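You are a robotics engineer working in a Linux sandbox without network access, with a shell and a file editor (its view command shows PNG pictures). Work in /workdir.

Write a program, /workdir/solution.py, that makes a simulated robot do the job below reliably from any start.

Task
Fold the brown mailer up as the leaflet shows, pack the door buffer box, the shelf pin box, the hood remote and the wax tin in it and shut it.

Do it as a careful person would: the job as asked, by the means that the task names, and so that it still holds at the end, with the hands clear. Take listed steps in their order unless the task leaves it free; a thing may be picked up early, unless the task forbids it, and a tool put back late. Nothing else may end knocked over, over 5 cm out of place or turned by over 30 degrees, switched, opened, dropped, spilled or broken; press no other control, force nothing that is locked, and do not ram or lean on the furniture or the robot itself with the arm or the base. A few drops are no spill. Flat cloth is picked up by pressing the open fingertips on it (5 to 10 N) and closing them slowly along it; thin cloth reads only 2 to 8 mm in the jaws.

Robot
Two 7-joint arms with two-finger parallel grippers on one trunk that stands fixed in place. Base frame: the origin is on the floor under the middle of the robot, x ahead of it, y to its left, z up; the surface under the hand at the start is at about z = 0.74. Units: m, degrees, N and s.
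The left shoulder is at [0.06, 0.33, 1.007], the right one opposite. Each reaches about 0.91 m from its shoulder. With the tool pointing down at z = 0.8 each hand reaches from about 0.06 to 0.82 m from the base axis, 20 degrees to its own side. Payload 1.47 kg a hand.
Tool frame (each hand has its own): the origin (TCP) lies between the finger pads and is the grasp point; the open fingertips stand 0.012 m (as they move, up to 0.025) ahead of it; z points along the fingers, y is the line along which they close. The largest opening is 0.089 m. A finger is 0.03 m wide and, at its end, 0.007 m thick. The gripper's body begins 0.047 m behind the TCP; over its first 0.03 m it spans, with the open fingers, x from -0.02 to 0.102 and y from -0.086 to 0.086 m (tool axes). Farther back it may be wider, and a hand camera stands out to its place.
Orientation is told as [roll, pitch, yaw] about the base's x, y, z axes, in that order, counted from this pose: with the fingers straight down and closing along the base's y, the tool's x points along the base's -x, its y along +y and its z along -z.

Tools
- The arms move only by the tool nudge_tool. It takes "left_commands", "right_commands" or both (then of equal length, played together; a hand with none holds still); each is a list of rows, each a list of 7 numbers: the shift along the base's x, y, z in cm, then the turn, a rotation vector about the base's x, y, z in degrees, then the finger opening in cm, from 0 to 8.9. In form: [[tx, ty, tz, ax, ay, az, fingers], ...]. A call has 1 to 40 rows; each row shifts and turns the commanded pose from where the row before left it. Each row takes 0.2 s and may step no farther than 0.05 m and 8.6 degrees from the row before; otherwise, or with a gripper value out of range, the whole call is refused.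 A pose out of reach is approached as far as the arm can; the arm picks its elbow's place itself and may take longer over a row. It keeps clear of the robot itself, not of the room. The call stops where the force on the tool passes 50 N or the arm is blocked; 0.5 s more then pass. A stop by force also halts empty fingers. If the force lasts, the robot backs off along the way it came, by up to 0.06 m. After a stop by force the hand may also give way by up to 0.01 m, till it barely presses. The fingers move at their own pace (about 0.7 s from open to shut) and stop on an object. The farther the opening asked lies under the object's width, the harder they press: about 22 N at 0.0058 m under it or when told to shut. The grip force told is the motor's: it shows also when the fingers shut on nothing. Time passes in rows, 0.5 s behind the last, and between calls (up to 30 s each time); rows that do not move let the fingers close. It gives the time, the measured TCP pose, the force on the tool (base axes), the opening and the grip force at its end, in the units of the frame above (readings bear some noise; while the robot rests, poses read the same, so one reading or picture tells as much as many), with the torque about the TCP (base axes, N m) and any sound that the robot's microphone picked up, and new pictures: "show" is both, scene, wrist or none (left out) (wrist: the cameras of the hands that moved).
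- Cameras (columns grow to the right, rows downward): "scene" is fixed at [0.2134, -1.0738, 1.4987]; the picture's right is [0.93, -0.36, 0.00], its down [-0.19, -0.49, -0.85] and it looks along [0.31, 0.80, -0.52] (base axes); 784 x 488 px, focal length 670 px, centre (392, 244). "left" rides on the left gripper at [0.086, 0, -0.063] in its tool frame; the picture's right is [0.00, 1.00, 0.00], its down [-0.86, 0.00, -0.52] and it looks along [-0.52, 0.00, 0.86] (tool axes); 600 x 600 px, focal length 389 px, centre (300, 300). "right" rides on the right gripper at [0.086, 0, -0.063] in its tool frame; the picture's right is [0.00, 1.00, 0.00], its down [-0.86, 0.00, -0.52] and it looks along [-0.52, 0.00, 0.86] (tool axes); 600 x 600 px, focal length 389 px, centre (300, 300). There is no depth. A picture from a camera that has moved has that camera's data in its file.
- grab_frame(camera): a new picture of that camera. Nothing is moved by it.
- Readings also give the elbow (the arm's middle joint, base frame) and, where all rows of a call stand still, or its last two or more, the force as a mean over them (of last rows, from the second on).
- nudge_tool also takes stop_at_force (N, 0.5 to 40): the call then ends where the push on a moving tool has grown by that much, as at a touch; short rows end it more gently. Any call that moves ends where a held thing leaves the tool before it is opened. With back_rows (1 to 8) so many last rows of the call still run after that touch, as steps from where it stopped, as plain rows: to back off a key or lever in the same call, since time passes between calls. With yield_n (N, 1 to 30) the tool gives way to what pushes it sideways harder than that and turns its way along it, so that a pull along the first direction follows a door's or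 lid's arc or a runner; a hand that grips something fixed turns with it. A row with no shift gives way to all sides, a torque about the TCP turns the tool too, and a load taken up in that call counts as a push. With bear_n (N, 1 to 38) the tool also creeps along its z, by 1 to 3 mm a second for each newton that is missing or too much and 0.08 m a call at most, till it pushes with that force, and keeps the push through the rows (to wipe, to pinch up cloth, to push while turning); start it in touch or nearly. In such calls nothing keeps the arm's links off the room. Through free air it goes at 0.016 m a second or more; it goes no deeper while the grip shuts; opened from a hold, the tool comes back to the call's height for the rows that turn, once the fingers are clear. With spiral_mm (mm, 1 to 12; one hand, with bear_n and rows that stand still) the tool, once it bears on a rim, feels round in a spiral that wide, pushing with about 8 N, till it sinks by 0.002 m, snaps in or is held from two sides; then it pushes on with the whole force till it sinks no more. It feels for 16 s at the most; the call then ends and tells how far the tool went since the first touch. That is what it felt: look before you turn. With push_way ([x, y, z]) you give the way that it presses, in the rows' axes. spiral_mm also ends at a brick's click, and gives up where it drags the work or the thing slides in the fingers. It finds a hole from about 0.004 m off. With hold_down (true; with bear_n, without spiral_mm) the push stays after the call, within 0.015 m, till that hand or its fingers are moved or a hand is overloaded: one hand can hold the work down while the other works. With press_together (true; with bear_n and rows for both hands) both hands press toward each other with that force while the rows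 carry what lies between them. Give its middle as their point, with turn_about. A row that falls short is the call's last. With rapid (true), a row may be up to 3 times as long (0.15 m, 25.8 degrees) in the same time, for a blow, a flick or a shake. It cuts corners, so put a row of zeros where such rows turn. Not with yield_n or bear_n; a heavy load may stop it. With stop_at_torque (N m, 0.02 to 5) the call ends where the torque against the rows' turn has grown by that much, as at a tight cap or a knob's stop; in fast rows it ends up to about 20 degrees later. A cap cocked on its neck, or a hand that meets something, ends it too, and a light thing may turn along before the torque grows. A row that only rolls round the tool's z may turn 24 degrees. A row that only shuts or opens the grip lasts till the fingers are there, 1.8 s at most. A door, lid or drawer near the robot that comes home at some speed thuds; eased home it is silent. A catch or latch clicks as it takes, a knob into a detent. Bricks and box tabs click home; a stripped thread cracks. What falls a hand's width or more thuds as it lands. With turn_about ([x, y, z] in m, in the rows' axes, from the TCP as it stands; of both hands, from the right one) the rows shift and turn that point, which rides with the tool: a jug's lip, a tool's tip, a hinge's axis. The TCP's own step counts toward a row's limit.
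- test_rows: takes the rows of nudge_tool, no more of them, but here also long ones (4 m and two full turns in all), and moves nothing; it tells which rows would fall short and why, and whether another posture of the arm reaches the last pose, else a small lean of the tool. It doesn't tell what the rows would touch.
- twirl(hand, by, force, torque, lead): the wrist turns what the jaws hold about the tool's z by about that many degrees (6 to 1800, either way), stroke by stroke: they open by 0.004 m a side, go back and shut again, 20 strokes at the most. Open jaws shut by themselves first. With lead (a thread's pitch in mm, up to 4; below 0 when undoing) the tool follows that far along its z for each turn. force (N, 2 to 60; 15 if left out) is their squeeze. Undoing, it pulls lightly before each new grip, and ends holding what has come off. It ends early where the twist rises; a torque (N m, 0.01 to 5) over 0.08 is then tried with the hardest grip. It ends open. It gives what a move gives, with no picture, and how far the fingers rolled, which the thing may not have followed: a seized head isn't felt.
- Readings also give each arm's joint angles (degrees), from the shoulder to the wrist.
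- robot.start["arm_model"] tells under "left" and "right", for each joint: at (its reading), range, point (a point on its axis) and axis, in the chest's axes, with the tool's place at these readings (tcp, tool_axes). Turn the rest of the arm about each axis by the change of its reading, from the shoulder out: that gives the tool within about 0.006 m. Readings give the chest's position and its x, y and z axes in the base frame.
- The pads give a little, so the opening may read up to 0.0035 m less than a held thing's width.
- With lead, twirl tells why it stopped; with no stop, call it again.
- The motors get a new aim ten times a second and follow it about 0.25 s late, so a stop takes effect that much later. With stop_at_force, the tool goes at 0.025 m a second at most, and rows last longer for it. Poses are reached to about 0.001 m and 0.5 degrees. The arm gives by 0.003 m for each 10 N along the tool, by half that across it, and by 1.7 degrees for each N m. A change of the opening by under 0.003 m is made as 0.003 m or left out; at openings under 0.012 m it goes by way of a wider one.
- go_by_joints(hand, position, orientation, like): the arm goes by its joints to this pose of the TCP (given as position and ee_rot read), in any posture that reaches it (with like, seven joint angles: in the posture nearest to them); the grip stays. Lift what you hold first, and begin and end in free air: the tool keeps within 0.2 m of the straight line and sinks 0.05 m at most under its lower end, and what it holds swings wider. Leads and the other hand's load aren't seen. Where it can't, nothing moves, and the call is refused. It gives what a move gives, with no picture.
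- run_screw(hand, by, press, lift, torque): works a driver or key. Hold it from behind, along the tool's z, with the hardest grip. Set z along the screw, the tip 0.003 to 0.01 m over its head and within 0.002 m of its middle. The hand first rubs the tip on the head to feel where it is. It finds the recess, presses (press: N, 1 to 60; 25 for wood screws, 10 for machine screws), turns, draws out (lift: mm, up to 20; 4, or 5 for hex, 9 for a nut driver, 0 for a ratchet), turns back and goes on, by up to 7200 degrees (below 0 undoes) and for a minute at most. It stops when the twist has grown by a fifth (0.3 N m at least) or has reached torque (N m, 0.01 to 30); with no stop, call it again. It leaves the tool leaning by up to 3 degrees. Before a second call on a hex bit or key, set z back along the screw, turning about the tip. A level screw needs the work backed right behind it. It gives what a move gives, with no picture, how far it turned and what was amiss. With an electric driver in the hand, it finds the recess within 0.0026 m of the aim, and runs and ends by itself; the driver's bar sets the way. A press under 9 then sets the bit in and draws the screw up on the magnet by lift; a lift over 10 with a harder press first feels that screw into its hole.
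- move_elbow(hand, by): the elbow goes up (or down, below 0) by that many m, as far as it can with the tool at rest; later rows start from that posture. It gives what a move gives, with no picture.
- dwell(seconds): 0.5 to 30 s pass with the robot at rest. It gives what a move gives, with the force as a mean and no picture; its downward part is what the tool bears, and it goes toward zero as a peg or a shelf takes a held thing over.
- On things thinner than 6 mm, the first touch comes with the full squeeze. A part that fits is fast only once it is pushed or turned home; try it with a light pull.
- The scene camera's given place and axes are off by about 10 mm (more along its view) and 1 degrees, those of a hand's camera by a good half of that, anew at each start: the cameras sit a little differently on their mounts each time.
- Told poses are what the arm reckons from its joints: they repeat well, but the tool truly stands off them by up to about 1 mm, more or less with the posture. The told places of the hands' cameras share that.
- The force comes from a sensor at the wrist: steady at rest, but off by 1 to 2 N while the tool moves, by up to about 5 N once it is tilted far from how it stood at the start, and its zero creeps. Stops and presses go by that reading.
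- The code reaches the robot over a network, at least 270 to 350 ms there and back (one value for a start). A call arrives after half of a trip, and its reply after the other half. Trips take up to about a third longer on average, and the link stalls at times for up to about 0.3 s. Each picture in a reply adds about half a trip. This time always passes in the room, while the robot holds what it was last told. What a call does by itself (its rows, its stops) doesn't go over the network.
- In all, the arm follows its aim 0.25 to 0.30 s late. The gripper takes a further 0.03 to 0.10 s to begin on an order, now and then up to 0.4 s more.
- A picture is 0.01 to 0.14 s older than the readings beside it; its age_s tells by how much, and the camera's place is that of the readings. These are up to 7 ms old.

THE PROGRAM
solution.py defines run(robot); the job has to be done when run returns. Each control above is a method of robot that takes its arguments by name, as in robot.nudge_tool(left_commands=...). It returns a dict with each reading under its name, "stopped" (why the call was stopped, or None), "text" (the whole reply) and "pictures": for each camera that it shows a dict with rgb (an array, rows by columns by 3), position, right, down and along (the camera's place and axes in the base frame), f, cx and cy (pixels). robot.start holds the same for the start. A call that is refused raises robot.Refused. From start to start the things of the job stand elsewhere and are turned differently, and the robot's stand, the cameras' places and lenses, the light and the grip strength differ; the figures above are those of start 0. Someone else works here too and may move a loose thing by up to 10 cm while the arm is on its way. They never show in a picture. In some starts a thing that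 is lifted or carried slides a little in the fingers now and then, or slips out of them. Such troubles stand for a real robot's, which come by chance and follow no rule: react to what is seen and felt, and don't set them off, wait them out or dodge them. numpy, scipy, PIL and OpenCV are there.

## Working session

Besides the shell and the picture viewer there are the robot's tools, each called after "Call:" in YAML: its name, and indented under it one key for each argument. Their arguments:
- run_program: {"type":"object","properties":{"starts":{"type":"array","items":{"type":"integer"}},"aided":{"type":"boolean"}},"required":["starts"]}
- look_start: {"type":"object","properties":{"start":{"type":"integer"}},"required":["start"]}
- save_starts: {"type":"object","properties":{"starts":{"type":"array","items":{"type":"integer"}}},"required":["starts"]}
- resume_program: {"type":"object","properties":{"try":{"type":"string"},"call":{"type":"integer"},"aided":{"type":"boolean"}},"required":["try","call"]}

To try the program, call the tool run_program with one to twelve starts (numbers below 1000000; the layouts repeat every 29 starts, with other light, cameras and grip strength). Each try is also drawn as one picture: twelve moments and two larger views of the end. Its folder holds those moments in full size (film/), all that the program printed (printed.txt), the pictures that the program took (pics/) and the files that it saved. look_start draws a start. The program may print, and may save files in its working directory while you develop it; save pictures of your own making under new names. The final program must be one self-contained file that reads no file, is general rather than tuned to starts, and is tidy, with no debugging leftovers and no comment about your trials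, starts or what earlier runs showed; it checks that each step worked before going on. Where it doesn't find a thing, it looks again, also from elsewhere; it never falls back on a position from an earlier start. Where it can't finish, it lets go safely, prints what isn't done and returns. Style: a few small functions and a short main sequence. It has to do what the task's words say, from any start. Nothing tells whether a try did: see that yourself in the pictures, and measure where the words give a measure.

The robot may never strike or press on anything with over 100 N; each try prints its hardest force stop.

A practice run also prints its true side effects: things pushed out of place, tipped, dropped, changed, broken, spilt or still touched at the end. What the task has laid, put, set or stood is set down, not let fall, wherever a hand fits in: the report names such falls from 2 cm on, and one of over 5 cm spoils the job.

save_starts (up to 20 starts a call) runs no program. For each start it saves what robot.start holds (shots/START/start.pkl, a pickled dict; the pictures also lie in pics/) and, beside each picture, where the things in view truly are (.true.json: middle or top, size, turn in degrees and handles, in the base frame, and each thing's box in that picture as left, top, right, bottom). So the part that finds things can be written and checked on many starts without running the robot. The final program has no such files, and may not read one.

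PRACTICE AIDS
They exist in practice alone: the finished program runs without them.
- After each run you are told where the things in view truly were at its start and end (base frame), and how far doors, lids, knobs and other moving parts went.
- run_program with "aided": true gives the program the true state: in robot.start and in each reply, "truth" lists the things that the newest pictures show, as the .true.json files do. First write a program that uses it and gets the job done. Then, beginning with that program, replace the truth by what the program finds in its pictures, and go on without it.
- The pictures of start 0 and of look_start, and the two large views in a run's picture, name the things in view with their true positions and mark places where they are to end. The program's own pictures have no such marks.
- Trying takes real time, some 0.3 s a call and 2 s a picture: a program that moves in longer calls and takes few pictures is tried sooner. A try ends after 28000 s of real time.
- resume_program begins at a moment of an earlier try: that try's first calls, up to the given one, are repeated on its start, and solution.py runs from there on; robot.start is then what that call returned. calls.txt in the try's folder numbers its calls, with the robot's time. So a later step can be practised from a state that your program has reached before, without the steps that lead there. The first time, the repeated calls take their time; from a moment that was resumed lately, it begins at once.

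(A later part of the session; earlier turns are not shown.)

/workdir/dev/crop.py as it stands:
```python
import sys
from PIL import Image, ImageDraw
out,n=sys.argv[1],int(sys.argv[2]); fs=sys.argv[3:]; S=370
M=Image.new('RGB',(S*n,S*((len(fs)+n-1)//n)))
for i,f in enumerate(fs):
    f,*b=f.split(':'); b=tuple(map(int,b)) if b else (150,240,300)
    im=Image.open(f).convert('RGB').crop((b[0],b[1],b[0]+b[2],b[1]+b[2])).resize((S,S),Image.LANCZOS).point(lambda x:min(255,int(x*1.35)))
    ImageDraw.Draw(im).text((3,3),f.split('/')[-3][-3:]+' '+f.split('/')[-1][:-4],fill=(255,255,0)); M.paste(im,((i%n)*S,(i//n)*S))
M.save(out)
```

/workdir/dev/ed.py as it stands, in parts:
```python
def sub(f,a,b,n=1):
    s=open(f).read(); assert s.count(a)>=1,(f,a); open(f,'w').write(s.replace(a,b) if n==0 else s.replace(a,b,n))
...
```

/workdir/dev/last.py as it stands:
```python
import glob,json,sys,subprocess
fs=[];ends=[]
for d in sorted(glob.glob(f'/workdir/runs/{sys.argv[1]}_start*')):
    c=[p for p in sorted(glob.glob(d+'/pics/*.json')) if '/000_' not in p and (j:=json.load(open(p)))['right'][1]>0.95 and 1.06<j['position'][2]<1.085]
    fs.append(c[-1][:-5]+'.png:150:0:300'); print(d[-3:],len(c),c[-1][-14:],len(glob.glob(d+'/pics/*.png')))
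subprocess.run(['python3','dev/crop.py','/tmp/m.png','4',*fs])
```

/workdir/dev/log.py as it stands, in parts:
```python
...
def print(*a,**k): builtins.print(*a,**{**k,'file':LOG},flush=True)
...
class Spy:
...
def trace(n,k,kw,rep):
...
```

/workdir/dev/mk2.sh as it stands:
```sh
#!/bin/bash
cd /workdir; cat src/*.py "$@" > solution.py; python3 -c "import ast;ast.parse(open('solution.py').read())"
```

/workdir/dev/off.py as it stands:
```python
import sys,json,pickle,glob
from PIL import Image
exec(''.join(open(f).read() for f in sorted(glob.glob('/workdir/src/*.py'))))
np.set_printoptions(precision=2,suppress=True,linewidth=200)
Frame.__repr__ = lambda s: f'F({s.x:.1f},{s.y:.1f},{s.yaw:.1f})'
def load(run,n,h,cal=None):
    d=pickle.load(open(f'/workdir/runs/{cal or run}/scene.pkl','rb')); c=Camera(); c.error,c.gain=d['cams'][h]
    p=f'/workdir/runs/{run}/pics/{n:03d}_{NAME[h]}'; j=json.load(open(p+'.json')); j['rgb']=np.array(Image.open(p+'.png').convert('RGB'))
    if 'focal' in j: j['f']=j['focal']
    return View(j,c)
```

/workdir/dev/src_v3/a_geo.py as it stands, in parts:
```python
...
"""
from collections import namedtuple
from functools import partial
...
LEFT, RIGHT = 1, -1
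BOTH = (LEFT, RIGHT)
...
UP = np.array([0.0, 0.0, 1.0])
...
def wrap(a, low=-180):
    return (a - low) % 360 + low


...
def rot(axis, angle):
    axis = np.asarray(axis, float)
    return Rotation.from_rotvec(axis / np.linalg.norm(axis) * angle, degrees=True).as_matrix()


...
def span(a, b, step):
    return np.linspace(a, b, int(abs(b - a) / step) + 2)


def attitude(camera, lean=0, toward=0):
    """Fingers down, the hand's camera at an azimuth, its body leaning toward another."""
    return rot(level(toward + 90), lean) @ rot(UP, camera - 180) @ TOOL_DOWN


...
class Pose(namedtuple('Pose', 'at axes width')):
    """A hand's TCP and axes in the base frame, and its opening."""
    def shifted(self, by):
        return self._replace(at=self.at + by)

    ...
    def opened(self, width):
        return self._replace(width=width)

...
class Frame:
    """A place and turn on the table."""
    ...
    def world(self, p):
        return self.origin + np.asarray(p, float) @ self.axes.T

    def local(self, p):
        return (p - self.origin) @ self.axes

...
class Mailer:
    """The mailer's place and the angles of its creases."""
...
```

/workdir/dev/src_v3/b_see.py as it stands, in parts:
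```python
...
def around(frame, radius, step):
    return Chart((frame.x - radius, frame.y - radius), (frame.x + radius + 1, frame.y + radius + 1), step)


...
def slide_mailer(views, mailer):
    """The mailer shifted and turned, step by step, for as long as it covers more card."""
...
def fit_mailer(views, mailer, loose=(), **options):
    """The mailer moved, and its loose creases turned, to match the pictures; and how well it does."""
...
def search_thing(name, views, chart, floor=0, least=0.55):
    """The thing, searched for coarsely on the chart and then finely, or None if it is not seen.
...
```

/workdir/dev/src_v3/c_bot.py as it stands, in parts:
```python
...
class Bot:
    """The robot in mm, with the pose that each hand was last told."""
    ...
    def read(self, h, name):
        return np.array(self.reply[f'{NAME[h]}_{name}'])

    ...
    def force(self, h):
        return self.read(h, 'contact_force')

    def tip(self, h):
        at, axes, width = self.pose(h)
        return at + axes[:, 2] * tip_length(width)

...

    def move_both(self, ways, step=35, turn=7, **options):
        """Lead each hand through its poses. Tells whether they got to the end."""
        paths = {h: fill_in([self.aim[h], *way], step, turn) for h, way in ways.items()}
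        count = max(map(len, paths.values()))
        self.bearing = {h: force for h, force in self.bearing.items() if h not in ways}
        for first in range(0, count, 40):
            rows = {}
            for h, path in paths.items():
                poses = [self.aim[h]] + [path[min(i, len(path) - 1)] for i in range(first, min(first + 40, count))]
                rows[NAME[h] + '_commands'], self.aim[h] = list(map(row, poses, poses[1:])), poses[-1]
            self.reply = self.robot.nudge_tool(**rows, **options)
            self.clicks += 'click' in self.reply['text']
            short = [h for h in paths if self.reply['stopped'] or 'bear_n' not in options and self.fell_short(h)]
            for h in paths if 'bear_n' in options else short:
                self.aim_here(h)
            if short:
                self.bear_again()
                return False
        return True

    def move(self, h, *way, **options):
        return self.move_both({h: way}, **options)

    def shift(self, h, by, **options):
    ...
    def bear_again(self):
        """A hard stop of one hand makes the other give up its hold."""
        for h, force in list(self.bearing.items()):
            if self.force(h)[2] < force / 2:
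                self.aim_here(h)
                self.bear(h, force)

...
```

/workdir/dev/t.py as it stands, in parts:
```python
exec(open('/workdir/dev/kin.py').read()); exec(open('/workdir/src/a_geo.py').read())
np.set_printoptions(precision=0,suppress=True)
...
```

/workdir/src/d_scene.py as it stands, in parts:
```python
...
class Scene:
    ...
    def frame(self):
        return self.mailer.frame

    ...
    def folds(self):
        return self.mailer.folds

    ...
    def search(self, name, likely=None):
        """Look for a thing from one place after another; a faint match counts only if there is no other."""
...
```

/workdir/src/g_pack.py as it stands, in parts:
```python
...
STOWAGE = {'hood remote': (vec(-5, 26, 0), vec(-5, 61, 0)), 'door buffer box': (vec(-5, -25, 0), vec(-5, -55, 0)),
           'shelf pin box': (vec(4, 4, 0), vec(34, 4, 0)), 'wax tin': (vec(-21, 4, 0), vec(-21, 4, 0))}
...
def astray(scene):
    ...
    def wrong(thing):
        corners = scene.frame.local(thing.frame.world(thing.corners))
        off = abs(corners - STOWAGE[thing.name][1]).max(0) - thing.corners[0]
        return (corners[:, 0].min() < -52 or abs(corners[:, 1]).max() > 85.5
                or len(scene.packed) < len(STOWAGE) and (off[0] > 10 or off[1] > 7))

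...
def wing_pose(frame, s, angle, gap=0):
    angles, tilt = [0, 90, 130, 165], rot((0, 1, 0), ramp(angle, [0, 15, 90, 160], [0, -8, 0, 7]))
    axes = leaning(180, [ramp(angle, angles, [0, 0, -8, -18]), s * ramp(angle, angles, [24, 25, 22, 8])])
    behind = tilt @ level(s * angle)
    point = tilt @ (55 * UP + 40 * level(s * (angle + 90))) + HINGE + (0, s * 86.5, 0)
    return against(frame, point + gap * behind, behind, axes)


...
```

```bash
cd /workdir; cat > dev/x.py <<'E'
def run(robot):
    builtins.print(robot.start['text'][:1500])
E
dev/mk2.sh dev/log.py dev/x.py; grep -h -A3 "SHORT 206" runs/090_start644/log.txt | cut -c1-200; grep -h -E "^20[4-8] " runs/090_start644/trace.txt | cut -c1-200; grep -h -E "^(499|50[0-3]) " runs/108_start721/trace.txt | cut -c1-200;  grep -h ">501" runs/108_start721/log.txt; grep -h ">404" runs/113_start744/log.txt;  grep -h -E "^40[2-6] " runs/113_start744/trace.txt | cut -c1-200
```

```text
  SHORT 206 right [-14.  -43.6  80.2] [-5.9 -0.1 -0.2] [ 1.1 -0.4  0.2] [   3.   -2.    2.  136.    0.   45. -176.]
  walls 89/89 82/56 [1.8 1.2]
  walls 90/90 88/56 [1.4 0.9]
  walls 89/89 87/56 [1.3 1.1]
204 t546 touch<hold stopped in r |L [0.2 35.2 9.6] F[-0.2 0. 1.2] w30 q[12 27 22 123 30 21 94] T[-0.4 -0.2] -0.4 feL=81 beL=78 f=60 b=56 l=3 feR=80 beR=78
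205 t550 bear<hold |L [-1.6 34.6 8.3] F[-2.7 -0.3 25.9] w31 q[11 27 23 124 32 19 92] T[0.6 -0.2] -0.4 feL=81 beL=78 f=60 b=56 l=3 feR=80 beR=78
206 t551 come_down<pry |l [-1.6 34.6 8.3] F[-2.9 -1. 24.1] w31 |R [-14.3 -251.3 105.7] F[1.1 -0.4 0.2] w44 q[3 -2 2 136 0 45 -176] T[0.6 -0.2] -0.4 feL=81 beL=78 f=60 b=56 l=3 feR=80
207 t553 touch<pry |l [-1.5 34.7 8.3] F[-2.8 -1.2 23.9] w31 |R [0.6 -205.7 9.] F[0.7 -0.3 0.2] w60 q[-12 16 20 136 1 28 -174] T[0.6 -0.2] -0.1 feL=81 beL=78 f=60 b=56 feR=80 beR=78
208 t555 touch<pry stopped in r |l [-1.5 34.7 8.3] F[-2.8 -1.4 24.1] w31 |R [0.3 -205.8 3.9] F[1.1 -0.2 0.] w60 q[-12 17 20 136 0 27 -173] T[0.6 -0.2] -0.1 feL=81 beL=78 f=60 b=56 feR=80 beR=78
499 t1253 travel<park |L [-15.2 255.3 106.8] F[-0.1 -0.6 0.1] w0 q[96 -39 -87 131 -46 61 -146] |r [-28.3 -104.9 64.2] F[-1.8 1.2 28.2] w38 T[-0. 1.] -0.2 toR=94 feR=90 oR=90 iR=86 wiR=84 beR=90 f=90 b
500 t1256 fold_wing<fold_flaps |L [89.1 127.5 120.9] F[-0.1 -0.8 0.9] w0 q[123 -56 -100 109 -38 57 -148] |r [-28.2 -104.9 64.2] F[-2.3 -0.2 28.7] w38 T[-0. 1.] -0.2 toR=94 feR=90 oR=90 iR=86 wiR=84 be
501 t1262 fold_wing<fold_flaps stopped in r |L [20.5 81.8 125.5] F[-0.7 0.3 0.] w0 q[113 -48 -92 130 -42 42 -137] |r [-28.3 -107.2 64.] F[-2.1 -2.3 27.5] w38 T[0. 0.] 0.5 wiL=109 toR=94 feR=90 oR=90 i
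502 t1264 fold_wing |L [2.1 141.7 145.2] F[0.3 -1.7 0.7] w0 q[98 -51 -83 134 -40 48 -143] |r [-28.2 -105.7 63.9] F[-2.9 -0.2 28.8] w38 T[-0. 1.] 0.5 toR=94 feR=90 oR=90 iR=86 wiR=84 wiL=59 beR=90 toL=
503 t1266 let_up<fold_wing |l [2.4 141.5 145.1] F[0.3 -1.9 1.] w0 |R [-27.2 -105.9 65.3] F[0.8 -0.6 1.7] w35 q[23 11 10 131 12 34 115] T[-0. 1.] 0.8 toR=94 feR=90 oR=90 iR=86 wiR=84 wiL=59 beR=90 toL=
  >404 stopped in row 6 (left hand): the held thing left the tool; the commanded pose is now the measured one
402 t1003 fold_wing<fold_flaps |l [-28.4 106.2 62.7] F[-3. -0.4 29.3] w37 |R [89.3 -126.5 118.6] F[-0.6 -0. 0.3] w0 q[129 -56 -100 110 -42 53 -136] T[-0.7 -1.5] 0.4 toL=85 feL=90 oL=90 iL=94 beL=90 to
403 t1012 fold_wing<fold_flaps |l [-28.3 107.4 62.6] F[-1.7 1.1 26.7] w37 |R [38.6 -53.6 121.8] F[-2.1 -0.5 -0.3] w0 q[141 -32 -105 123 -56 40 -108] T[0.3 -1.5] 0.4 wiR=165 toL=87 feL=90 oL=90 iL=93 b
404 t1014 fold_wing<fold_flaps stopped in r |l [-28.9 106.8 62.2] F[-3. 0.9 28.3] w37 |R [19.1 -79.8 120.7] F[-1. -0.5 0.1] w0 q[124 -46 -96 127 -47 40 -123] T[0.3 -1.5] 0.4 wiR=118 toL=87 feL=90 oL=9
405 t1016 fold_wing |l [-29. 106.8 62.1] F[-1.8 0.4 26.9] w38 |R [0. -139.2 141.] F[-1. 0.3 0.3] w0 q[107 -48 -85 134 -45 44 -129] T[0.3 -1.5] -0.1 toL=87 feL=90 oL=90 iL=93 wiR=86 beL=90 toR=93 f=90 
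406 t1018 let_up<fold_wing stopped in r |L [-27.4 106. 64.] F[0.8 0.2 3.4] w36 q[13 8 11 134 14 35 101] T[0.3 -1.5] -0.1 toL=87 feL=90 oL=90 iL=93 wiR=86 beL=90 toR=93 f=90 oR=90 b=89
```

Call:
resume_program:
  try: "115_start759"
  call: 382
  aided: true

```text
start 759: the program ran to its end; ended at 985 s after 0 calls; force stops 0; side effects: wb box left roll is still touched; picture: runs/116_start759/film.png
truly, at the start (base frame, m): brown mailer middle [0.545, -0.095, 0.741], turned -70.0 degrees; door buffer box middle [0.531, -0.394, 0.748], turned 154.0 degrees; brown mailer inside top [0.549, -0.093, 0.743], turned -70.0 degrees; shelf pin box middle [0.601, 0.21, 0.749], turned -32.0 degrees; hood remote middle [0.683, -0.39, 0.748], turned -73.0 degrees; wax tin middle [0.602, 0.342, 0.749], turned -28.0 degrees; brown mailer right front ear middle [0.503, -0.239, 0.741], turned to -0.0 degrees (shut 90.0, open 0.0); brown mailer front wall middle [0.461, -0.126, 0.741], turned to 0.0 degrees (shut 90.0, open 0.0); brown mailer left inner wall middle [0.477, 0.092, 0.741], turned to 0.0 degrees (shut 90.0, open 0.0); brown mailer left wall top middle [0.489, 0.06, 0.741], turned to 0.0 degrees (shut 90.0, open 0.0); brown mailer left outer wall middle [0.501, 0.027, 0.741], turned to -0.0 degrees (shut 90.0, open 0.0); brown mailer left front ear middle [0.42, -0.012, 0.741], turned to -0.0 degrees (shut 90.0, open 0.0); brown mailer right outer wall middle [0.59, -0.217, 0.741], turned to -0.0 degrees (shut 90.0, open 0.0); brown mailer left back ear middle [0.587, 0.05, 0.741], turned to 0.0 degrees (shut 90.0, open 0.0); brown mailer right wall top middle [0.602, -0.25, 0.741], turned to 0.0 degrees (shut 90.0, open 0.0); brown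 mailer right inner wall middle [0.614, -0.282, 0.741], turned to 0.0 degrees (shut 90.0, open 0.0)
truly, at the end (base frame, m): brown mailer middle [0.49, -0.063, 0.742], turned -91.0 degrees; brown mailer inside top [0.494, -0.063, 0.743], turned -91.0 degrees; shelf pin box middle [0.523, -0.059, 0.752], turned 89.0 degrees; wax tin middle [0.472, -0.059, 0.752], turned 62.0 degrees; brown mailer left wall top middle [0.491, 0.032, 0.804], turned to 90.8 degrees (shut 90.0, open 0.0); brown mailer left front ear middle [0.458, 0.032, 0.772], turned to 89.5 degrees (shut 90.0, open 0.0); brown mailer left outer wall middle [0.491, 0.036, 0.773], turned to 89.5 degrees (shut 90.0, open 0.0); brown mailer left inner wall middle [0.491, 0.028, 0.773], turned to 88.6 degrees (shut 90.0, open 0.0); brown mailer left back ear middle [0.524, 0.032, 0.772], turned to 89.5 degrees (shut 90.0, open 0.0); brown mailer left lid wing middle [0.551, 0.047, 0.863], turned to -0.1 degrees (shut 90.0, open 0.0); brown mailer front wall middle [0.431, -0.062, 0.773], turned to 89.4 degrees (shut 90.0, open 0.0); brown mailer lid middle [0.55, -0.064, 0.862], turned to 0.5 degrees (shut 90.0, open 0.0); brown mailer back wall middle [0.55, -0.064, 0.773], turned to 89.4 degrees (shut 90.0, open 0.0); brown mailer right lid wing middle [0.548, -0.174, 0.863], turned to 1.2 degrees (shut 90.0, open 0.0); brown mailer right outer wall middle [0.489, -0.162, 0.773], turned to 89.6 degrees (shut 90.0, open 0.0); brown mailer tuck flap middle [0.55, -0.064, 0.947], turned to -0.0 degrees (shut 90.0, open 0.0)
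truly, parts that move: brown mailer right front ear turns from 90 (shut) to 0 (open) degrees: -0 at the start, -2.3 to 138.1 on the way, 89.5 at the end; brown mailer front wall turns from 90 (shut) to 0 (open) degrees: 0 at the start, 0 to 135.9 on the way, 89.4 at the end; brown mailer left inner wall turns from 90 (shut) to 0 (open) degrees: 0 at the start, 0 to 108.2 on the way, 88.6 at the end; brown mailer left wall top turns from 90 (shut) to 0 (open) degrees: 0 at the start, -0.8 to 98.3 on the way, 90.8 at the end; brown mailer left outer wall turns from 90 (shut) to 0 (open) degrees: -0 at the start, -0.2 to 90.4 on the way, 89.5 at the end; brown mailer left front ear turns from 90 (shut) to 0 (open) degrees: -0 at the start, -2.3 to 135.2 on the way, 89.5 at the end; brown mailer right outer wall turns from 90 (shut) to 0 (open) degrees: -0 at the start, -0.1 to 90.4 on the way, 89.6 at the end; brown mailer left back ear turns from 90 (shut) to 0 (open) degrees: 0 at the start, -2.4 to 132.5 on the way, 89.5 at the end
t: 984.5
left_position: [0.4631, 0.0491, 0.8265]
left_ee_rot: [1.1, -11.5, -90.8]
left_contact_force: [-0.5, -1.4, 27.8]
left_still pressing with: 28
left_wrist_torque: [-0.41, 0.23, 0.02]
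left_width: 0.0384
left_finger_force: 7.9
left_joint angles: [20.4, 12.6, 12.1, 129.4, 12.6, 32.0, 111.0]
left_elbow: [0.163, 0.2801, 1.282]
right_position: [0.4735, -0.3167, 0.868]
right_ee_rot: [-0.3, 0.6, -0.7]
right_contact_force: [-0.1, 0.1, 0.3]
right_wrist_torque: [0.0, -0.01, -0.01]
right_width: 0.0
right_finger_force: 23.3
right_joint angles: [28.3, -2.1, -26.2, 136.6, -1.7, 45.8, -176.0]
right_elbow: [0.1032, -0.3329, 1.302]
right hand out of reach, approached as far as the arm can: row 1 (row 1: joint 7 at its end (1 is at the shoulder); short by 0.017 m and 6.0 degrees)
right joints allow a turn about the tool's z of: [350.0, 0.0]
chest position: [-0.0004, 0.0, 1.007]
chest axes: [[1.0, 0.0, 0.0004], [0.0, 1.0, 0.0001], [-0.0004, -0.0001, 1.0]]
```

```bash
cd /workdir; grep -h -o "hand out of reach.*" runs/{084,090,094,098,108,113}_*/log.txt | sed -E 's/[0-9.]+ m and.*//' | sort | uniq -c | sort -rn | head; grep -c "out of reach" runs/{084,090,094,098,108,113}_*/log.txt | grep -v ":0"; grep -n "out of reach" dev/log.py | head -2
python3 - <<'E'
import glob,re,numpy as np
# postures at the end of parks with the camera at 180
rows=[]
for d in sorted(glob.glob('/workdir/runs/*_start*')):
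    n=int(d.split('/')[-1][:3])
    if n not in (90,94,98,108,113): continue
    T=open(d+'/trace.txt').read().split('\n')
    for a,b in zip(T,T[1:]):
        if 'travel<park' in a and 'travel<park' not in b:
            for m in re.finditer(r'\|([LR]) \[[^]]*\] F\[[^]]*\] w\d+ q\[([^]]*)\]',a):
                q=list(map(int,m[2].split()))
                if q[6]<-160: rows.append((m[1],b.split()[2].split('<')[0],q,d[-3:]))
import collections
print(collections.Counter((r[0],r[1],r[2][6]<=-175) for r in rows))
for r in [r for r in rows if r[2][6]<=-175][:25]: print(*r)
E
cat > dev/x.py <<'E'
def run(robot):
    bot=Bot(Spy(robot)); frame=Frame(491.4,-61.4,-0.5); s=RIGHT; SC.append(type('S',(),{'frame':frame}))
    first = wing_pose(frame, s, 0, 14)
    for k in range(3):
        ok=bot.move(s, first.shifted(frame.axes @ (-60, s * 90, 30)), first.shifted(frame.axes @ (5, s * 70, 15)), first)
        builtins.print(k,ok,bot.reply['t'],frame.local(bot.tip(s)),bot.read(s,'joint angles'),bot.reply['stopped'],re.findall('.*out of reach.*',bot.reply['text']))
        if ok: break
import re
E
dev/mk2.sh dev/log.py dev/x.py
```

```text
      7 hand out of reach, approached as far as the arm can: row 1 (row 1: the arm is stretched; short by 
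      1 hand out of reach, approached as far as the arm can: row 2 (row 2: the arm is stretched; short by 
      1 hand out of reach, approached as far as the arm can: row 1 (row 1: joint 7 at its end (1 is at the shoulder); short by 
runs/090_start644/log.txt:1
runs/113_start749/log.txt:8
Counter({('L', 'come_down', False): 42, ('R', 'come_down', False): 41, ('L', 'hold_rim', False): 26, ('R', 'hold_rim', False): 25, ('L', 'fold_wing', False): 15, ('R', 'fold_wing', False): 14, ('R', 'come_down', True): 8, ('L', 'come_down', True): 6, ('L', 'hold_rim', True): 6, ('R', 'hold_rim', True): 6, ('L', 'slide', False): 5, ('R', 'fold_wing', True): 3, ('R', 'slide', False): 1, ('L', 'stand_lid_up', False): 1, ('L', 'fold_wing', True): 1})
L come_down [16, -3, -13, 138, -1, 45, -176] 642
L hold_rim [22, -3, -18, 137, -1, 46, -176] 642
R come_down [3, -2, 2, 136, 0, 46, -176] 644
R come_down [-52, 9, 50, 126, -9, 48, -175] 648
R hold_rim [-46, 9, 45, 126, -9, 48, -175] 648
L hold_rim [54, -16, -58, 143, -19, 48, -175] 650
R hold_rim [-41, 4, 43, 131, -4, 46, -175] 651
L come_down [19, -2, -15, 137, -1, 45, -176] 661
L hold_rim [56, -3, -52, 136, -3, 46, -176] 663
R come_down [10, -4, -8, 138, -1, 46, -176] 667
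R hold_rim [51, -4, -49, 137, -4, 45, -175] 667
R come_down [24, -4, -22, 138, -2, 46, -175] 670
R hold_rim [53, -3, -50, 136, -3, 46, -175] 670
R hold_rim [19, -1, -13, 135, 0, 46, -175] 674
L come_down [0, 1, 8, 133, 0, 46, -176] 689
L hold_rim [15, 1, -8, 133, 0, 46, -175] 689
L come_down [42, -2, -38, 136, -2, 46, -176] 690
L hold_rim [52, -2, -48, 136, -2, 46, -176] 690
L come_down [12, -3, -8, 137, -1, 46, -175] 693
L hold_rim [21, -2, -17, 137, -1, 45, -176] 693
R come_down [-51, 10, 50, 126, -10, 48, -175] 706
R hold_rim [-47, 11, 45, 124, -11, 48, -175] 706
R come_down [12, -4, -10, 138, -1, 45, -175] 694
R fold_wing [20, -3, -19, 138, -1, 45, -176] 694
R come_down [14, -4, -12, 139, -1, 45, -175] 696
```

Call:
resume_program:
  try: "115_start759"
  call: 382

```text
start 759: the program ran to its end; ended at 992 s after 1 calls; force stops 0; side effects: wb box left roll is still touched; picture: runs/117_start759/film.png
truly, at the start (base frame, m): brown mailer middle [0.545, -0.095, 0.741], turned -70.0 degrees; door buffer box middle [0.531, -0.394, 0.748], turned 154.0 degrees; brown mailer inside top [0.549, -0.093, 0.743], turned -70.0 degrees; shelf pin box middle [0.601, 0.21, 0.749], turned -32.0 degrees; hood remote middle [0.683, -0.39, 0.748], turned -73.0 degrees; wax tin middle [0.602, 0.342, 0.749], turned -28.0 degrees; brown mailer right front ear middle [0.503, -0.239, 0.741], turned to -0.0 degrees (shut 90.0, open 0.0); brown mailer front wall middle [0.461, -0.126, 0.741], turned to 0.0 degrees (shut 90.0, open 0.0); brown mailer left inner wall middle [0.477, 0.092, 0.741], turned to 0.0 degrees (shut 90.0, open 0.0); brown mailer left wall top middle [0.489, 0.06, 0.741], turned to 0.0 degrees (shut 90.0, open 0.0);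 brown mailer left outer wall middle [0.501, 0.027, 0.741], turned to -0.0 degrees (shut 90.0, open 0.0); brown mailer left front ear middle [0.42, -0.012, 0.741], turned to -0.0 degrees (shut 90.0, open 0.0); brown mailer right outer wall middle [0.59, -0.217, 0.741], turned to -0.0 degrees (shut 90.0, open 0.0); brown mailer left back ear middle [0.587, 0.05, 0.741], turned to 0.0 degrees (shut 90.0, open 0.0); brown mailer right wall top middle [0.602, -0.25, 0.741], turned to 0.0 degrees (shut 90.0, open 0.0); brown mailer right inner wall middle [0.614, -0.282, 0.741], turned to 0.0 degrees (shut 90.0, open 0.0)
truly, at the end (base frame, m): brown mailer middle [0.49, -0.063, 0.742], turned -91.0 degrees; door buffer box middle [0.487, -0.117, 0.752], turned -1.0 degrees; brown mailer inside top [0.494, -0.063, 0.743], turned -91.0 degrees; shelf pin box middle [0.523, -0.059, 0.752], turned 89.0 degrees; hood remote middle [0.486, -0.001, 0.751], turned 89.0 degrees; wax tin middle [0.472, -0.059, 0.752], turned 62.0 degrees; brown mailer left wall top middle [0.491, 0.032, 0.804], turned to 90.8 degrees (shut 90.0, open 0.0); brown mailer right lid wing middle [0.548, -0.174, 0.863], turned to 1.2 degrees (shut 90.0, open 0.0); brown mailer left outer wall middle [0.491, 0.036, 0.773], turned to 89.5 degrees (shut 90.0, open 0.0); brown mailer left inner wall middle [0.491, 0.028, 0.773], turned to 88.6 degrees (shut 90.0, open 0.0); brown mailer left back ear middle [0.524, 0.032, 0.772], turned to 89.5 degrees (shut 90.0, open 0.0); brown mailer left lid wing middle [0.551, 0.047, 0.863], turned to -0.1 degrees (shut 90.0, open 0.0); brown mailer right wall top middle [0.489, -0.158, 0.804], turned to 93.6 degrees (shut 90.0, open 0.0); brown mailer front wall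 middle [0.431, -0.062, 0.773], turned to 89.4 degrees (shut 90.0, open 0.0); brown mailer lid middle [0.55, -0.064, 0.862], turned to 0.5 degrees (shut 90.0, open 0.0); brown mailer right outer wall middle [0.489, -0.161, 0.773], turned to 89.6 degrees (shut 90.0, open 0.0)
truly, parts that move: brown mailer right front ear turns from 90 (shut) to 0 (open) degrees: -0 at the start, -0 to 89.5 on the way, 89.5 at the end; brown mailer front wall turns from 90 (shut) to 0 (open) degrees: 0 at the start, 0 to 89.4 on the way, 89.4 at the end; brown mailer left inner wall turns from 90 (shut) to 0 (open) degrees: 0 at the start, 0 to 88.6 on the way, 88.6 at the end; brown mailer left wall top turns from 90 (shut) to 0 (open) degrees: 0 at the start, 0 to 90.8 on the way, 90.8 at the end; brown mailer left outer wall turns from 90 (shut) to 0 (open) degrees: -0 at the start, -0 to 89.5 on the way, 89.5 at the end; brown mailer left front ear turns from 90 (shut) to 0 (open) degrees: -0 at the start, -0 to -0 on the way, -0 at the end; brown mailer right outer wall turns from 90 (shut) to 0 (open) degrees: -0 at the start, -0 to 89.6 on the way, 89.6 at the end; brown mailer left back ear turns from 90 (shut) to 0 (open) degrees: 0 at the start, 0 to 89.5 on the way, 89.5 at the end
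0 True 992.1 [  89.1 -126.9  119. ] [ 118.3  -67.1  -92.3  110.8  -51.5   63.4 -138.3] None []
```

```bash
cd /workdir; ls runs/115_start759/pics | grep png | sed -n '70,118p' | tr '\n' ' ' | sed 's/.png//g'; cat > dev/tv5.py <<'E'
exec(open('/workdir/dev/off.py').read())
R='115_start759'; box={'front':90,'back':90,**{(n,s):89 for n in ('front ear','back ear','outer','top','inner') for s in BOTH},('wing',1):86,('wing',-1):86,'tuck':52,'lid':2}
m=Mailer(Frame(546,-52,26),box)
for l,a in ((517,519),(552,555),(576,579),(600,603),(624,627)):
    v=[load(R,a,LEFT),load(R,a+1,RIGHT)]
    for _ in range(3): m,seen=fit_mailer(v,slide_mailer(v,m),[n for n,x in m.folds.items() if x])
    o=[]
    for n in STOWAGE:
        t=search_thing(n,[load(R,l,LEFT)],around(Frame(*m.frame.world(STOWAGE[n][1])[:2],0),75,3),3,0.4)
        c=m.frame.local(t.frame.world(t.corners)); o.append(f"{n[0]}{m.frame.local(t.frame.origin)[:2].round()} y{wrap(2*(t.frame.yaw-m.frame.yaw))/2:.0f} u{c[:,0].min():.0f} v{abs(c[:,1]).max():.0f}")
    print(l,m.frame,round(seen,2),*o)
E
echo; python3 dev/tv5.py
```

```text
456_left 462_left 466_left 467_right 468_left 473_left 484_left 485_right 486_left 491_left 495_left 496_right 497_left 502_left 514_left 515_right 517_left 519_left 520_right 521_left 526_left 530_left 531_right 532_left 538_left 552_left 555_left 556_right 557_left 562_left 576_left 579_left 580_right 581_left 586_left 600_left 603_left 604_right 605_left 610_left 624_left 627_left 628_right 629_left 634_left 647_left 648_right 655_left 656_right 
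517 F(547.9,-51.9,26.5) 0.98 h[-8. 62.] y-3 u-47 v82 d[-12. -53.] y-3 u-46 v76 s[28.  4.] y-1 u8 v35 w[-27.   6.] y-27 u-59 v38
552 F(554.0,-47.0,30.8) 0.98 h[-7. 61.] y-3 u-47 v81 d[-12. -53.] y-3 u-46 v77 s[29.  3.] y-1 u8 v34 w[-23.   1.] y-31 u-56 v33
576 F(554.7,-46.0,31.4) 0.98 h[-8. 63.] y-1 u-47 v82 d[-13. -53.] y-3 u-47 v76 s[29.  3.] y-1 u8 v34 w[-21.   4.] y-31 u-54 v37
600 F(555.1,-44.7,32.0) 0.97 h[-7. 62.] y-2 u-46 v81 d[-12. -53.] y-4 u-46 v77 s[28.  3.] y-2 u7 v34 w[-20.   1.] y-32 u-53 v34
624 F(555.8,-42.7,32.9) 0.97 h[-7. 61.] y-3 u-47 v81 d[-13. -53.] y-3 u-47 v77 s[28.  3.] y-1 u8 v34 w[-20.   3.] y-33 u-53 v37
```

```bash
cd /workdir; cp -r src dev/src_v4; python3 - <<'E'
exec(open('dev/ed.py').read())
sub('src/a_geo.py','from collections import namedtuple','import re\nfrom collections import namedtuple')
sub('src/c_bot.py','''    def move_both(self, ways, step=35, turn=7, **options):
        """Lead each hand through its poses. Tells whether they got to the end."""''','''    def move_both(self, ways, step=35, turn=7, retries=2, **options):
        """Lead each hand through its poses. Tells whether they got to the end.
        A joint at its limit ends a call early, but the arm mostly finds a way on from there."""''')
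sub('src/c_bot.py','''            if short:
                self.bear_again()
                return False
''','''            if short:
                cut = re.search(r'out of reach.*?row (\\d+)', self.reply['text'])
                self.bear_again()
                if not (cut and retries):
                    return False
                rest = {h: path[min(first + int(cut[1]), len(path)) - 1:] for h, path in paths.items()}
                return self.move_both(rest, step, turn, retries - 1, **options)
''')
sub('src/g_pack.py','''    bot.move(s, first.shifted(frame.axes @ (-60, s * 90, 30)), first.shifted(frame.axes @ (5, s * 70, 15)), first)
    if bot.move(s, *[wing_pose(frame, s, a) for a in span(start, 163, 5)], step=12, stop_at_force=12):
''','''    if (bot.move(s, *[first.shifted(frame.axes @ by) for by in ((-60, s * 90, 30), (5, s * 70, 15))], first)
            and bot.move(s, *[wing_pose(frame, s, a) for a in span(start, 163, 5)], step=12, stop_at_force=12)):
''')
sub('src/g_pack.py','''        corners = scene.frame.local(thing.frame.world(thing.corners))
''','''        turn = 0 if thing.round else thing.frame.yaw - scene.frame.yaw
        corners = scene.frame.local(thing.frame.origin) + thing.corners @ rot(UP, turn).T
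''')
E
diff -r src dev/src_v4; awk 'length>120' src/*.py
grep -h -B1 -A2 "out of reach" runs/113_start749/log.txt | cut -c1-170 | head -12; grep -h "out of reach" runs/113_start749/log.txt | cut -c1-8 | tr -d ' >' | cut -c1-3 | while read n; do awk -v n=$n '$1==n-1||$1==n{printf "%s %s  ",$1,$2} END{print ""}' runs/113_start749/calls.txt; done
cat > dev/x.py <<'E'
def run(robot):
    bot=Bot(Spy(robot)); frame=Frame(491.4,-61.4,-0.5); s=RIGHT; SC.append(type('S',(),{'frame':frame})); bot.bearing={LEFT:28}
    bot.aim[s]=Pose(frame.world((-15,-255,130)),frame.axes@attitude(180),0) if 0 else bot.aim[s].opened(0)
    def say(t,ok): builtins.print(t,ok,bot.robot.n,bot.reply['t'],frame.local(bot.tip(s)),bot.read(s,'joint angles'),bot.force(LEFT),re.findall('.*out of reach.*',bot.reply['text']))
    say('start',0); first = wing_pose(frame, s, 0, 14)
    say('in',bot.move(s, first.shifted(frame.axes @ (-60, s * 90, 30)), first.shifted(frame.axes @ (5, s * 70, 15)), first))
    say('out',bot.move(s, first.shifted(frame.axes @ (5, s * 70, 15)), first.shifted(frame.axes @ (-60, s * 130, 150))))
    a=bot.aim[s]; say('far',bot.move(s,a.shifted((0,-900,0)),a)); say('back',bot.move(s,a))
E
dev/mk2.sh dev/log.py dev/x.py
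```

```text
diff -r src/a_geo.py dev/src_v4/a_geo.py
7d6
< import re
diff -r src/c_bot.py dev/src_v4/c_bot.py
67,69c67,68
<     def move_both(self, ways, step=35, turn=7, retries=2, **options):
<         """Lead each hand through its poses. Tells whether they got to the end.
<         A joint at its limit ends a call early, but the arm mostly finds a way on from there."""
---
>     def move_both(self, ways, step=35, turn=7, **options):
>         """Lead each hand through its poses. Tells whether they got to the end."""
84d82
<                 cut = re.search(r'out of reach.*?row (\d+)', self.reply['text'])
86,89c84
<                 if not (cut and retries):
<                     return False
<                 rest = {h: path[min(first + int(cut[1]), len(path)) - 1:] for h, path in paths.items()}
<                 return self.move_both(rest, step, turn, retries - 1, **options)
---
>                 return False
diff -r src/g_pack.py dev/src_v4/g_pack.py
149,150c149
<         turn = 0 if thing.round else thing.frame.yaw - scene.frame.yaw
<         corners = scene.frame.local(thing.frame.origin) + thing.corners @ rot(UP, turn).T
---
>         corners = scene.frame.local(thing.frame.world(thing.corners))
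202,203c201,202
<     if (bot.move(s, *[first.shifted(frame.axes @ by) for by in ((-60, s * 90, 30), (5, s * 70, 15))], first)
<             and bot.move(s, *[wing_pose(frame, s, a) for a in span(start, 163, 5)], step=12, stop_at_force=12)):
---
>     bot.move(s, first.shifted(frame.axes @ (-60, s * 90, 30)), first.shifted(frame.axes @ (5, s * 70, 15)), first)
>     if bot.move(s, *[wing_pose(frame, s, a) for a in span(start, 163, 5)], step=12, stop_at_force=12):
  >404 heard: thud
  >407 right hand out of reach, approached as far as the arm can: row 2 (row 2: the arm is stretched; short by 0.015 m and 0.0 degrees)
  SHORT 407 right [ -2.6   6.1 -12.9] [-0.1 -0.3 -0. ] [ 0.5 -0.7  0. ] [-24.  71.   3.  21.  17. 104.  72.]
  >408 right hand out of reach, approached as far as the arm can: row 1 (row 1: the arm is stretched; short by 0.023 m and 0.0 degrees)
  SHORT 408 right [ -1.5   0.5 -22.3] [-0.  -0.1 -0. ] [ 0.7 -0.9 -0.1] [-24.  68.   5.  24.  15. 104.  72.]
  >409 right hand out of reach, approached as far as the arm can: row 1 (row 1: the arm is stretched; short by 0.019 m and 0.0 degrees)
  SHORT 409 left [-25.  -61.1 -56.8] [ 0.  -0.  -0.1] [-1.3 -1.   0. ] [ 43.  15. -14.  93.   4.  72. 118.]
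  SHORT 409 right [ 123.2 -390.1 -161.2] [23.6  7.7 -2.1] [ 0.4 -1.  -0.1] [-24.  70.   6.  19.  14. 106.  73.]
--
  not seen hood remote [0.71, -0.643, 0.008]
  >412 right hand out of reach, approached as far as the arm can: row 1 (row 1: the arm is stretched; short by 0.024 m and 0.0 degrees)
  SHORT 412 left [ -84.9 -117.2  -31.7] [ 0.   0.  89.9] [-1.  -0.5  0. ] [ 43.  15. -14.  93.   4.  72. 118.]
406 1196.7  407 1198.2  
407 1198.2  408 1199.5  
408 1199.5  409 1200.7  
411 1201.6  412 1233.4  
414 1234.3  415 1265.6  
417 1266.5  418 1297.8  
420 1298.7  421 1329.9  
423 1330.8  424 1362.1  
```

Call:
resume_program:
  try: "115_start759"
  call: 381

```text
start 759: the program ran to its end; ended at 1005 s after 7 calls; force stops 0; side effects: wb box left roll is still touched; picture: runs/118_start759/film.png
truly, at the start (base frame, m): brown mailer middle [0.545, -0.095, 0.741], turned -70.0 degrees; door buffer box middle [0.531, -0.394, 0.748], turned 154.0 degrees; brown mailer inside top [0.549, -0.093, 0.743], turned -70.0 degrees; shelf pin box middle [0.601, 0.21, 0.749], turned -32.0 degrees; hood remote middle [0.683, -0.39, 0.748], turned -73.0 degrees; wax tin middle [0.602, 0.342, 0.749], turned -28.0 degrees; brown mailer right front ear middle [0.503, -0.239, 0.741], turned to -0.0 degrees (shut 90.0, open 0.0); brown mailer front wall middle [0.461, -0.126, 0.741], turned to 0.0 degrees (shut 90.0, open 0.0); brown mailer left inner wall middle [0.477, 0.092, 0.741], turned to 0.0 degrees (shut 90.0, open 0.0); brown mailer left wall top middle [0.489, 0.06, 0.741], turned to 0.0 degrees (shut 90.0, open 0.0); brown mailer left outer wall middle [0.501, 0.027, 0.741], turned to -0.0 degrees (shut 90.0, open 0.0); brown mailer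 left front ear middle [0.42, -0.012, 0.741], turned to -0.0 degrees (shut 90.0, open 0.0); brown mailer right outer wall middle [0.59, -0.217, 0.741], turned to -0.0 degrees (shut 90.0, open 0.0); brown mailer left back ear middle [0.587, 0.05, 0.741], turned to 0.0 degrees (shut 90.0, open 0.0); brown mailer right wall top middle [0.602, -0.25, 0.741], turned to 0.0 degrees (shut 90.0, open 0.0); brown mailer right inner wall middle [0.614, -0.282, 0.741], turned to 0.0 degrees (shut 90.0, open 0.0)
truly, at the end (base frame, m): brown mailer middle [0.49, -0.063, 0.742], turned -91.0 degrees; door buffer box middle [0.487, -0.117, 0.752], turned -1.0 degrees; brown mailer inside top [0.494, -0.063, 0.743], turned -91.0 degrees; shelf pin box middle [0.523, -0.059, 0.752], turned 89.0 degrees; hood remote middle [0.486, -0.001, 0.751], turned 89.0 degrees; wax tin middle [0.472, -0.059, 0.752], turned 62.0 degrees; brown mailer left wall top middle [0.491, 0.032, 0.804], turned to 90.8 degrees (shut 90.0, open 0.0); brown mailer left front ear middle [0.458, 0.033, 0.772], turned to 89.5 degrees (shut 90.0, open 0.0); brown mailer left outer wall middle [0.491, 0.036, 0.773], turned to 89.6 degrees (shut 90.0, open 0.0); brown mailer left inner wall middle [0.491, 0.028, 0.773], turned to 88.6 degrees (shut 90.0, open 0.0); brown mailer left back ear middle [0.524, 0.032, 0.772], turned to 89.5 degrees (shut 90.0, open 0.0); brown mailer left lid wing middle [0.551, 0.047, 0.863], turned to -0.1 degrees (shut 90.0, open 0.0); brown mailer front wall middle [0.431, -0.062, 0.773], turned to 89.5 degrees (shut 90.0, open 0.0); brown mailer lid middle [0.55, -0.064, 0.862], turned to 0.5 degrees (shut 90.0, open 0.0); brown mailer back wall middle [0.55, -0.064, 0.773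], turned to 89.4 degrees (shut 90.0, open 0.0); brown mailer tuck flap middle [0.55, -0.064, 0.947], turned to -0.0 degrees (shut 90.0, open 0.0)
truly, parts that move: brown mailer right front ear turns from 90 (shut) to 0 (open) degrees: -0 at the start, -2.3 to 138.1 on the way, 89.5 at the end; brown mailer front wall turns from 90 (shut) to 0 (open) degrees: 0 at the start, 0 to 135.9 on the way, 89.5 at the end; brown mailer left inner wall turns from 90 (shut) to 0 (open) degrees: 0 at the start, 0 to 108.2 on the way, 88.6 at the end; brown mailer left wall top turns from 90 (shut) to 0 (open) degrees: 0 at the start, -0.8 to 98.3 on the way, 90.8 at the end; brown mailer left outer wall turns from 90 (shut) to 0 (open) degrees: -0 at the start, -0.2 to 90.4 on the way, 89.6 at the end; brown mailer left front ear turns from 90 (shut) to 0 (open) degrees: -0 at the start, -2.3 to 135.2 on the way, 89.5 at the end; brown mailer right outer wall turns from 90 (shut) to 0 (open) degrees: -0 at the start, -0.1 to 90.4 on the way, 89.6 at the end; brown mailer left back ear turns from 90 (shut) to 0 (open) degrees: 0 at the start, -2.4 to 132.5 on the way, 89.5 at the end
start 0 0 983.5 [ -16.1 -255.7  103.1] [  28.3   -2.   -26.3  136.6   -1.7   45.9 -176.2] [-0.3 -1.7 27.5] []
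in True 2 992.1 [  89.6 -127.   119.3] [ 118.2  -67.3  -92.3  110.8  -51.3   63.2 -138.5] [-0.7 -1.8 27.8] []
out True 3 995.4 [  30.5 -255.6  269.5] [  95.4  -63.4  -70.8  108.6  -38.    85.  -148.1] [-0.8 -1.2 28. ] []
far False 6 1001.1 [  32.4 -569.2  268.1] [ 113.3  -90.2  -36.9   59.8  -89.8  136.9 -175.4] [-0.6 -1.4 27.5] ['right hand out of reach, approached as far as the arm can: row 1 (row 1: joint 7 at its end (1 is at the shoulder); short by 0.016 m and 0.0 degrees)']
back True 7 1004.6 [  29.6 -258.   269.9] [ 119.3 -101.6  -44.4  104.4  -70.4  119.3 -127.7] [-0.8 -1.2 27.8] []
```

```bash
cd /workdir; cat src/*.py > solution.py; cp solution.py dev/final_v5.py; awk 'length>120' solution.py; python3 -c "import ast;ast.parse(open('solution.py').read())"; sed -i "s/j\['right'\]\[1\]>0.95/j['right'][1]>0.7/" dev/last.py
```

```text
(no output)
```

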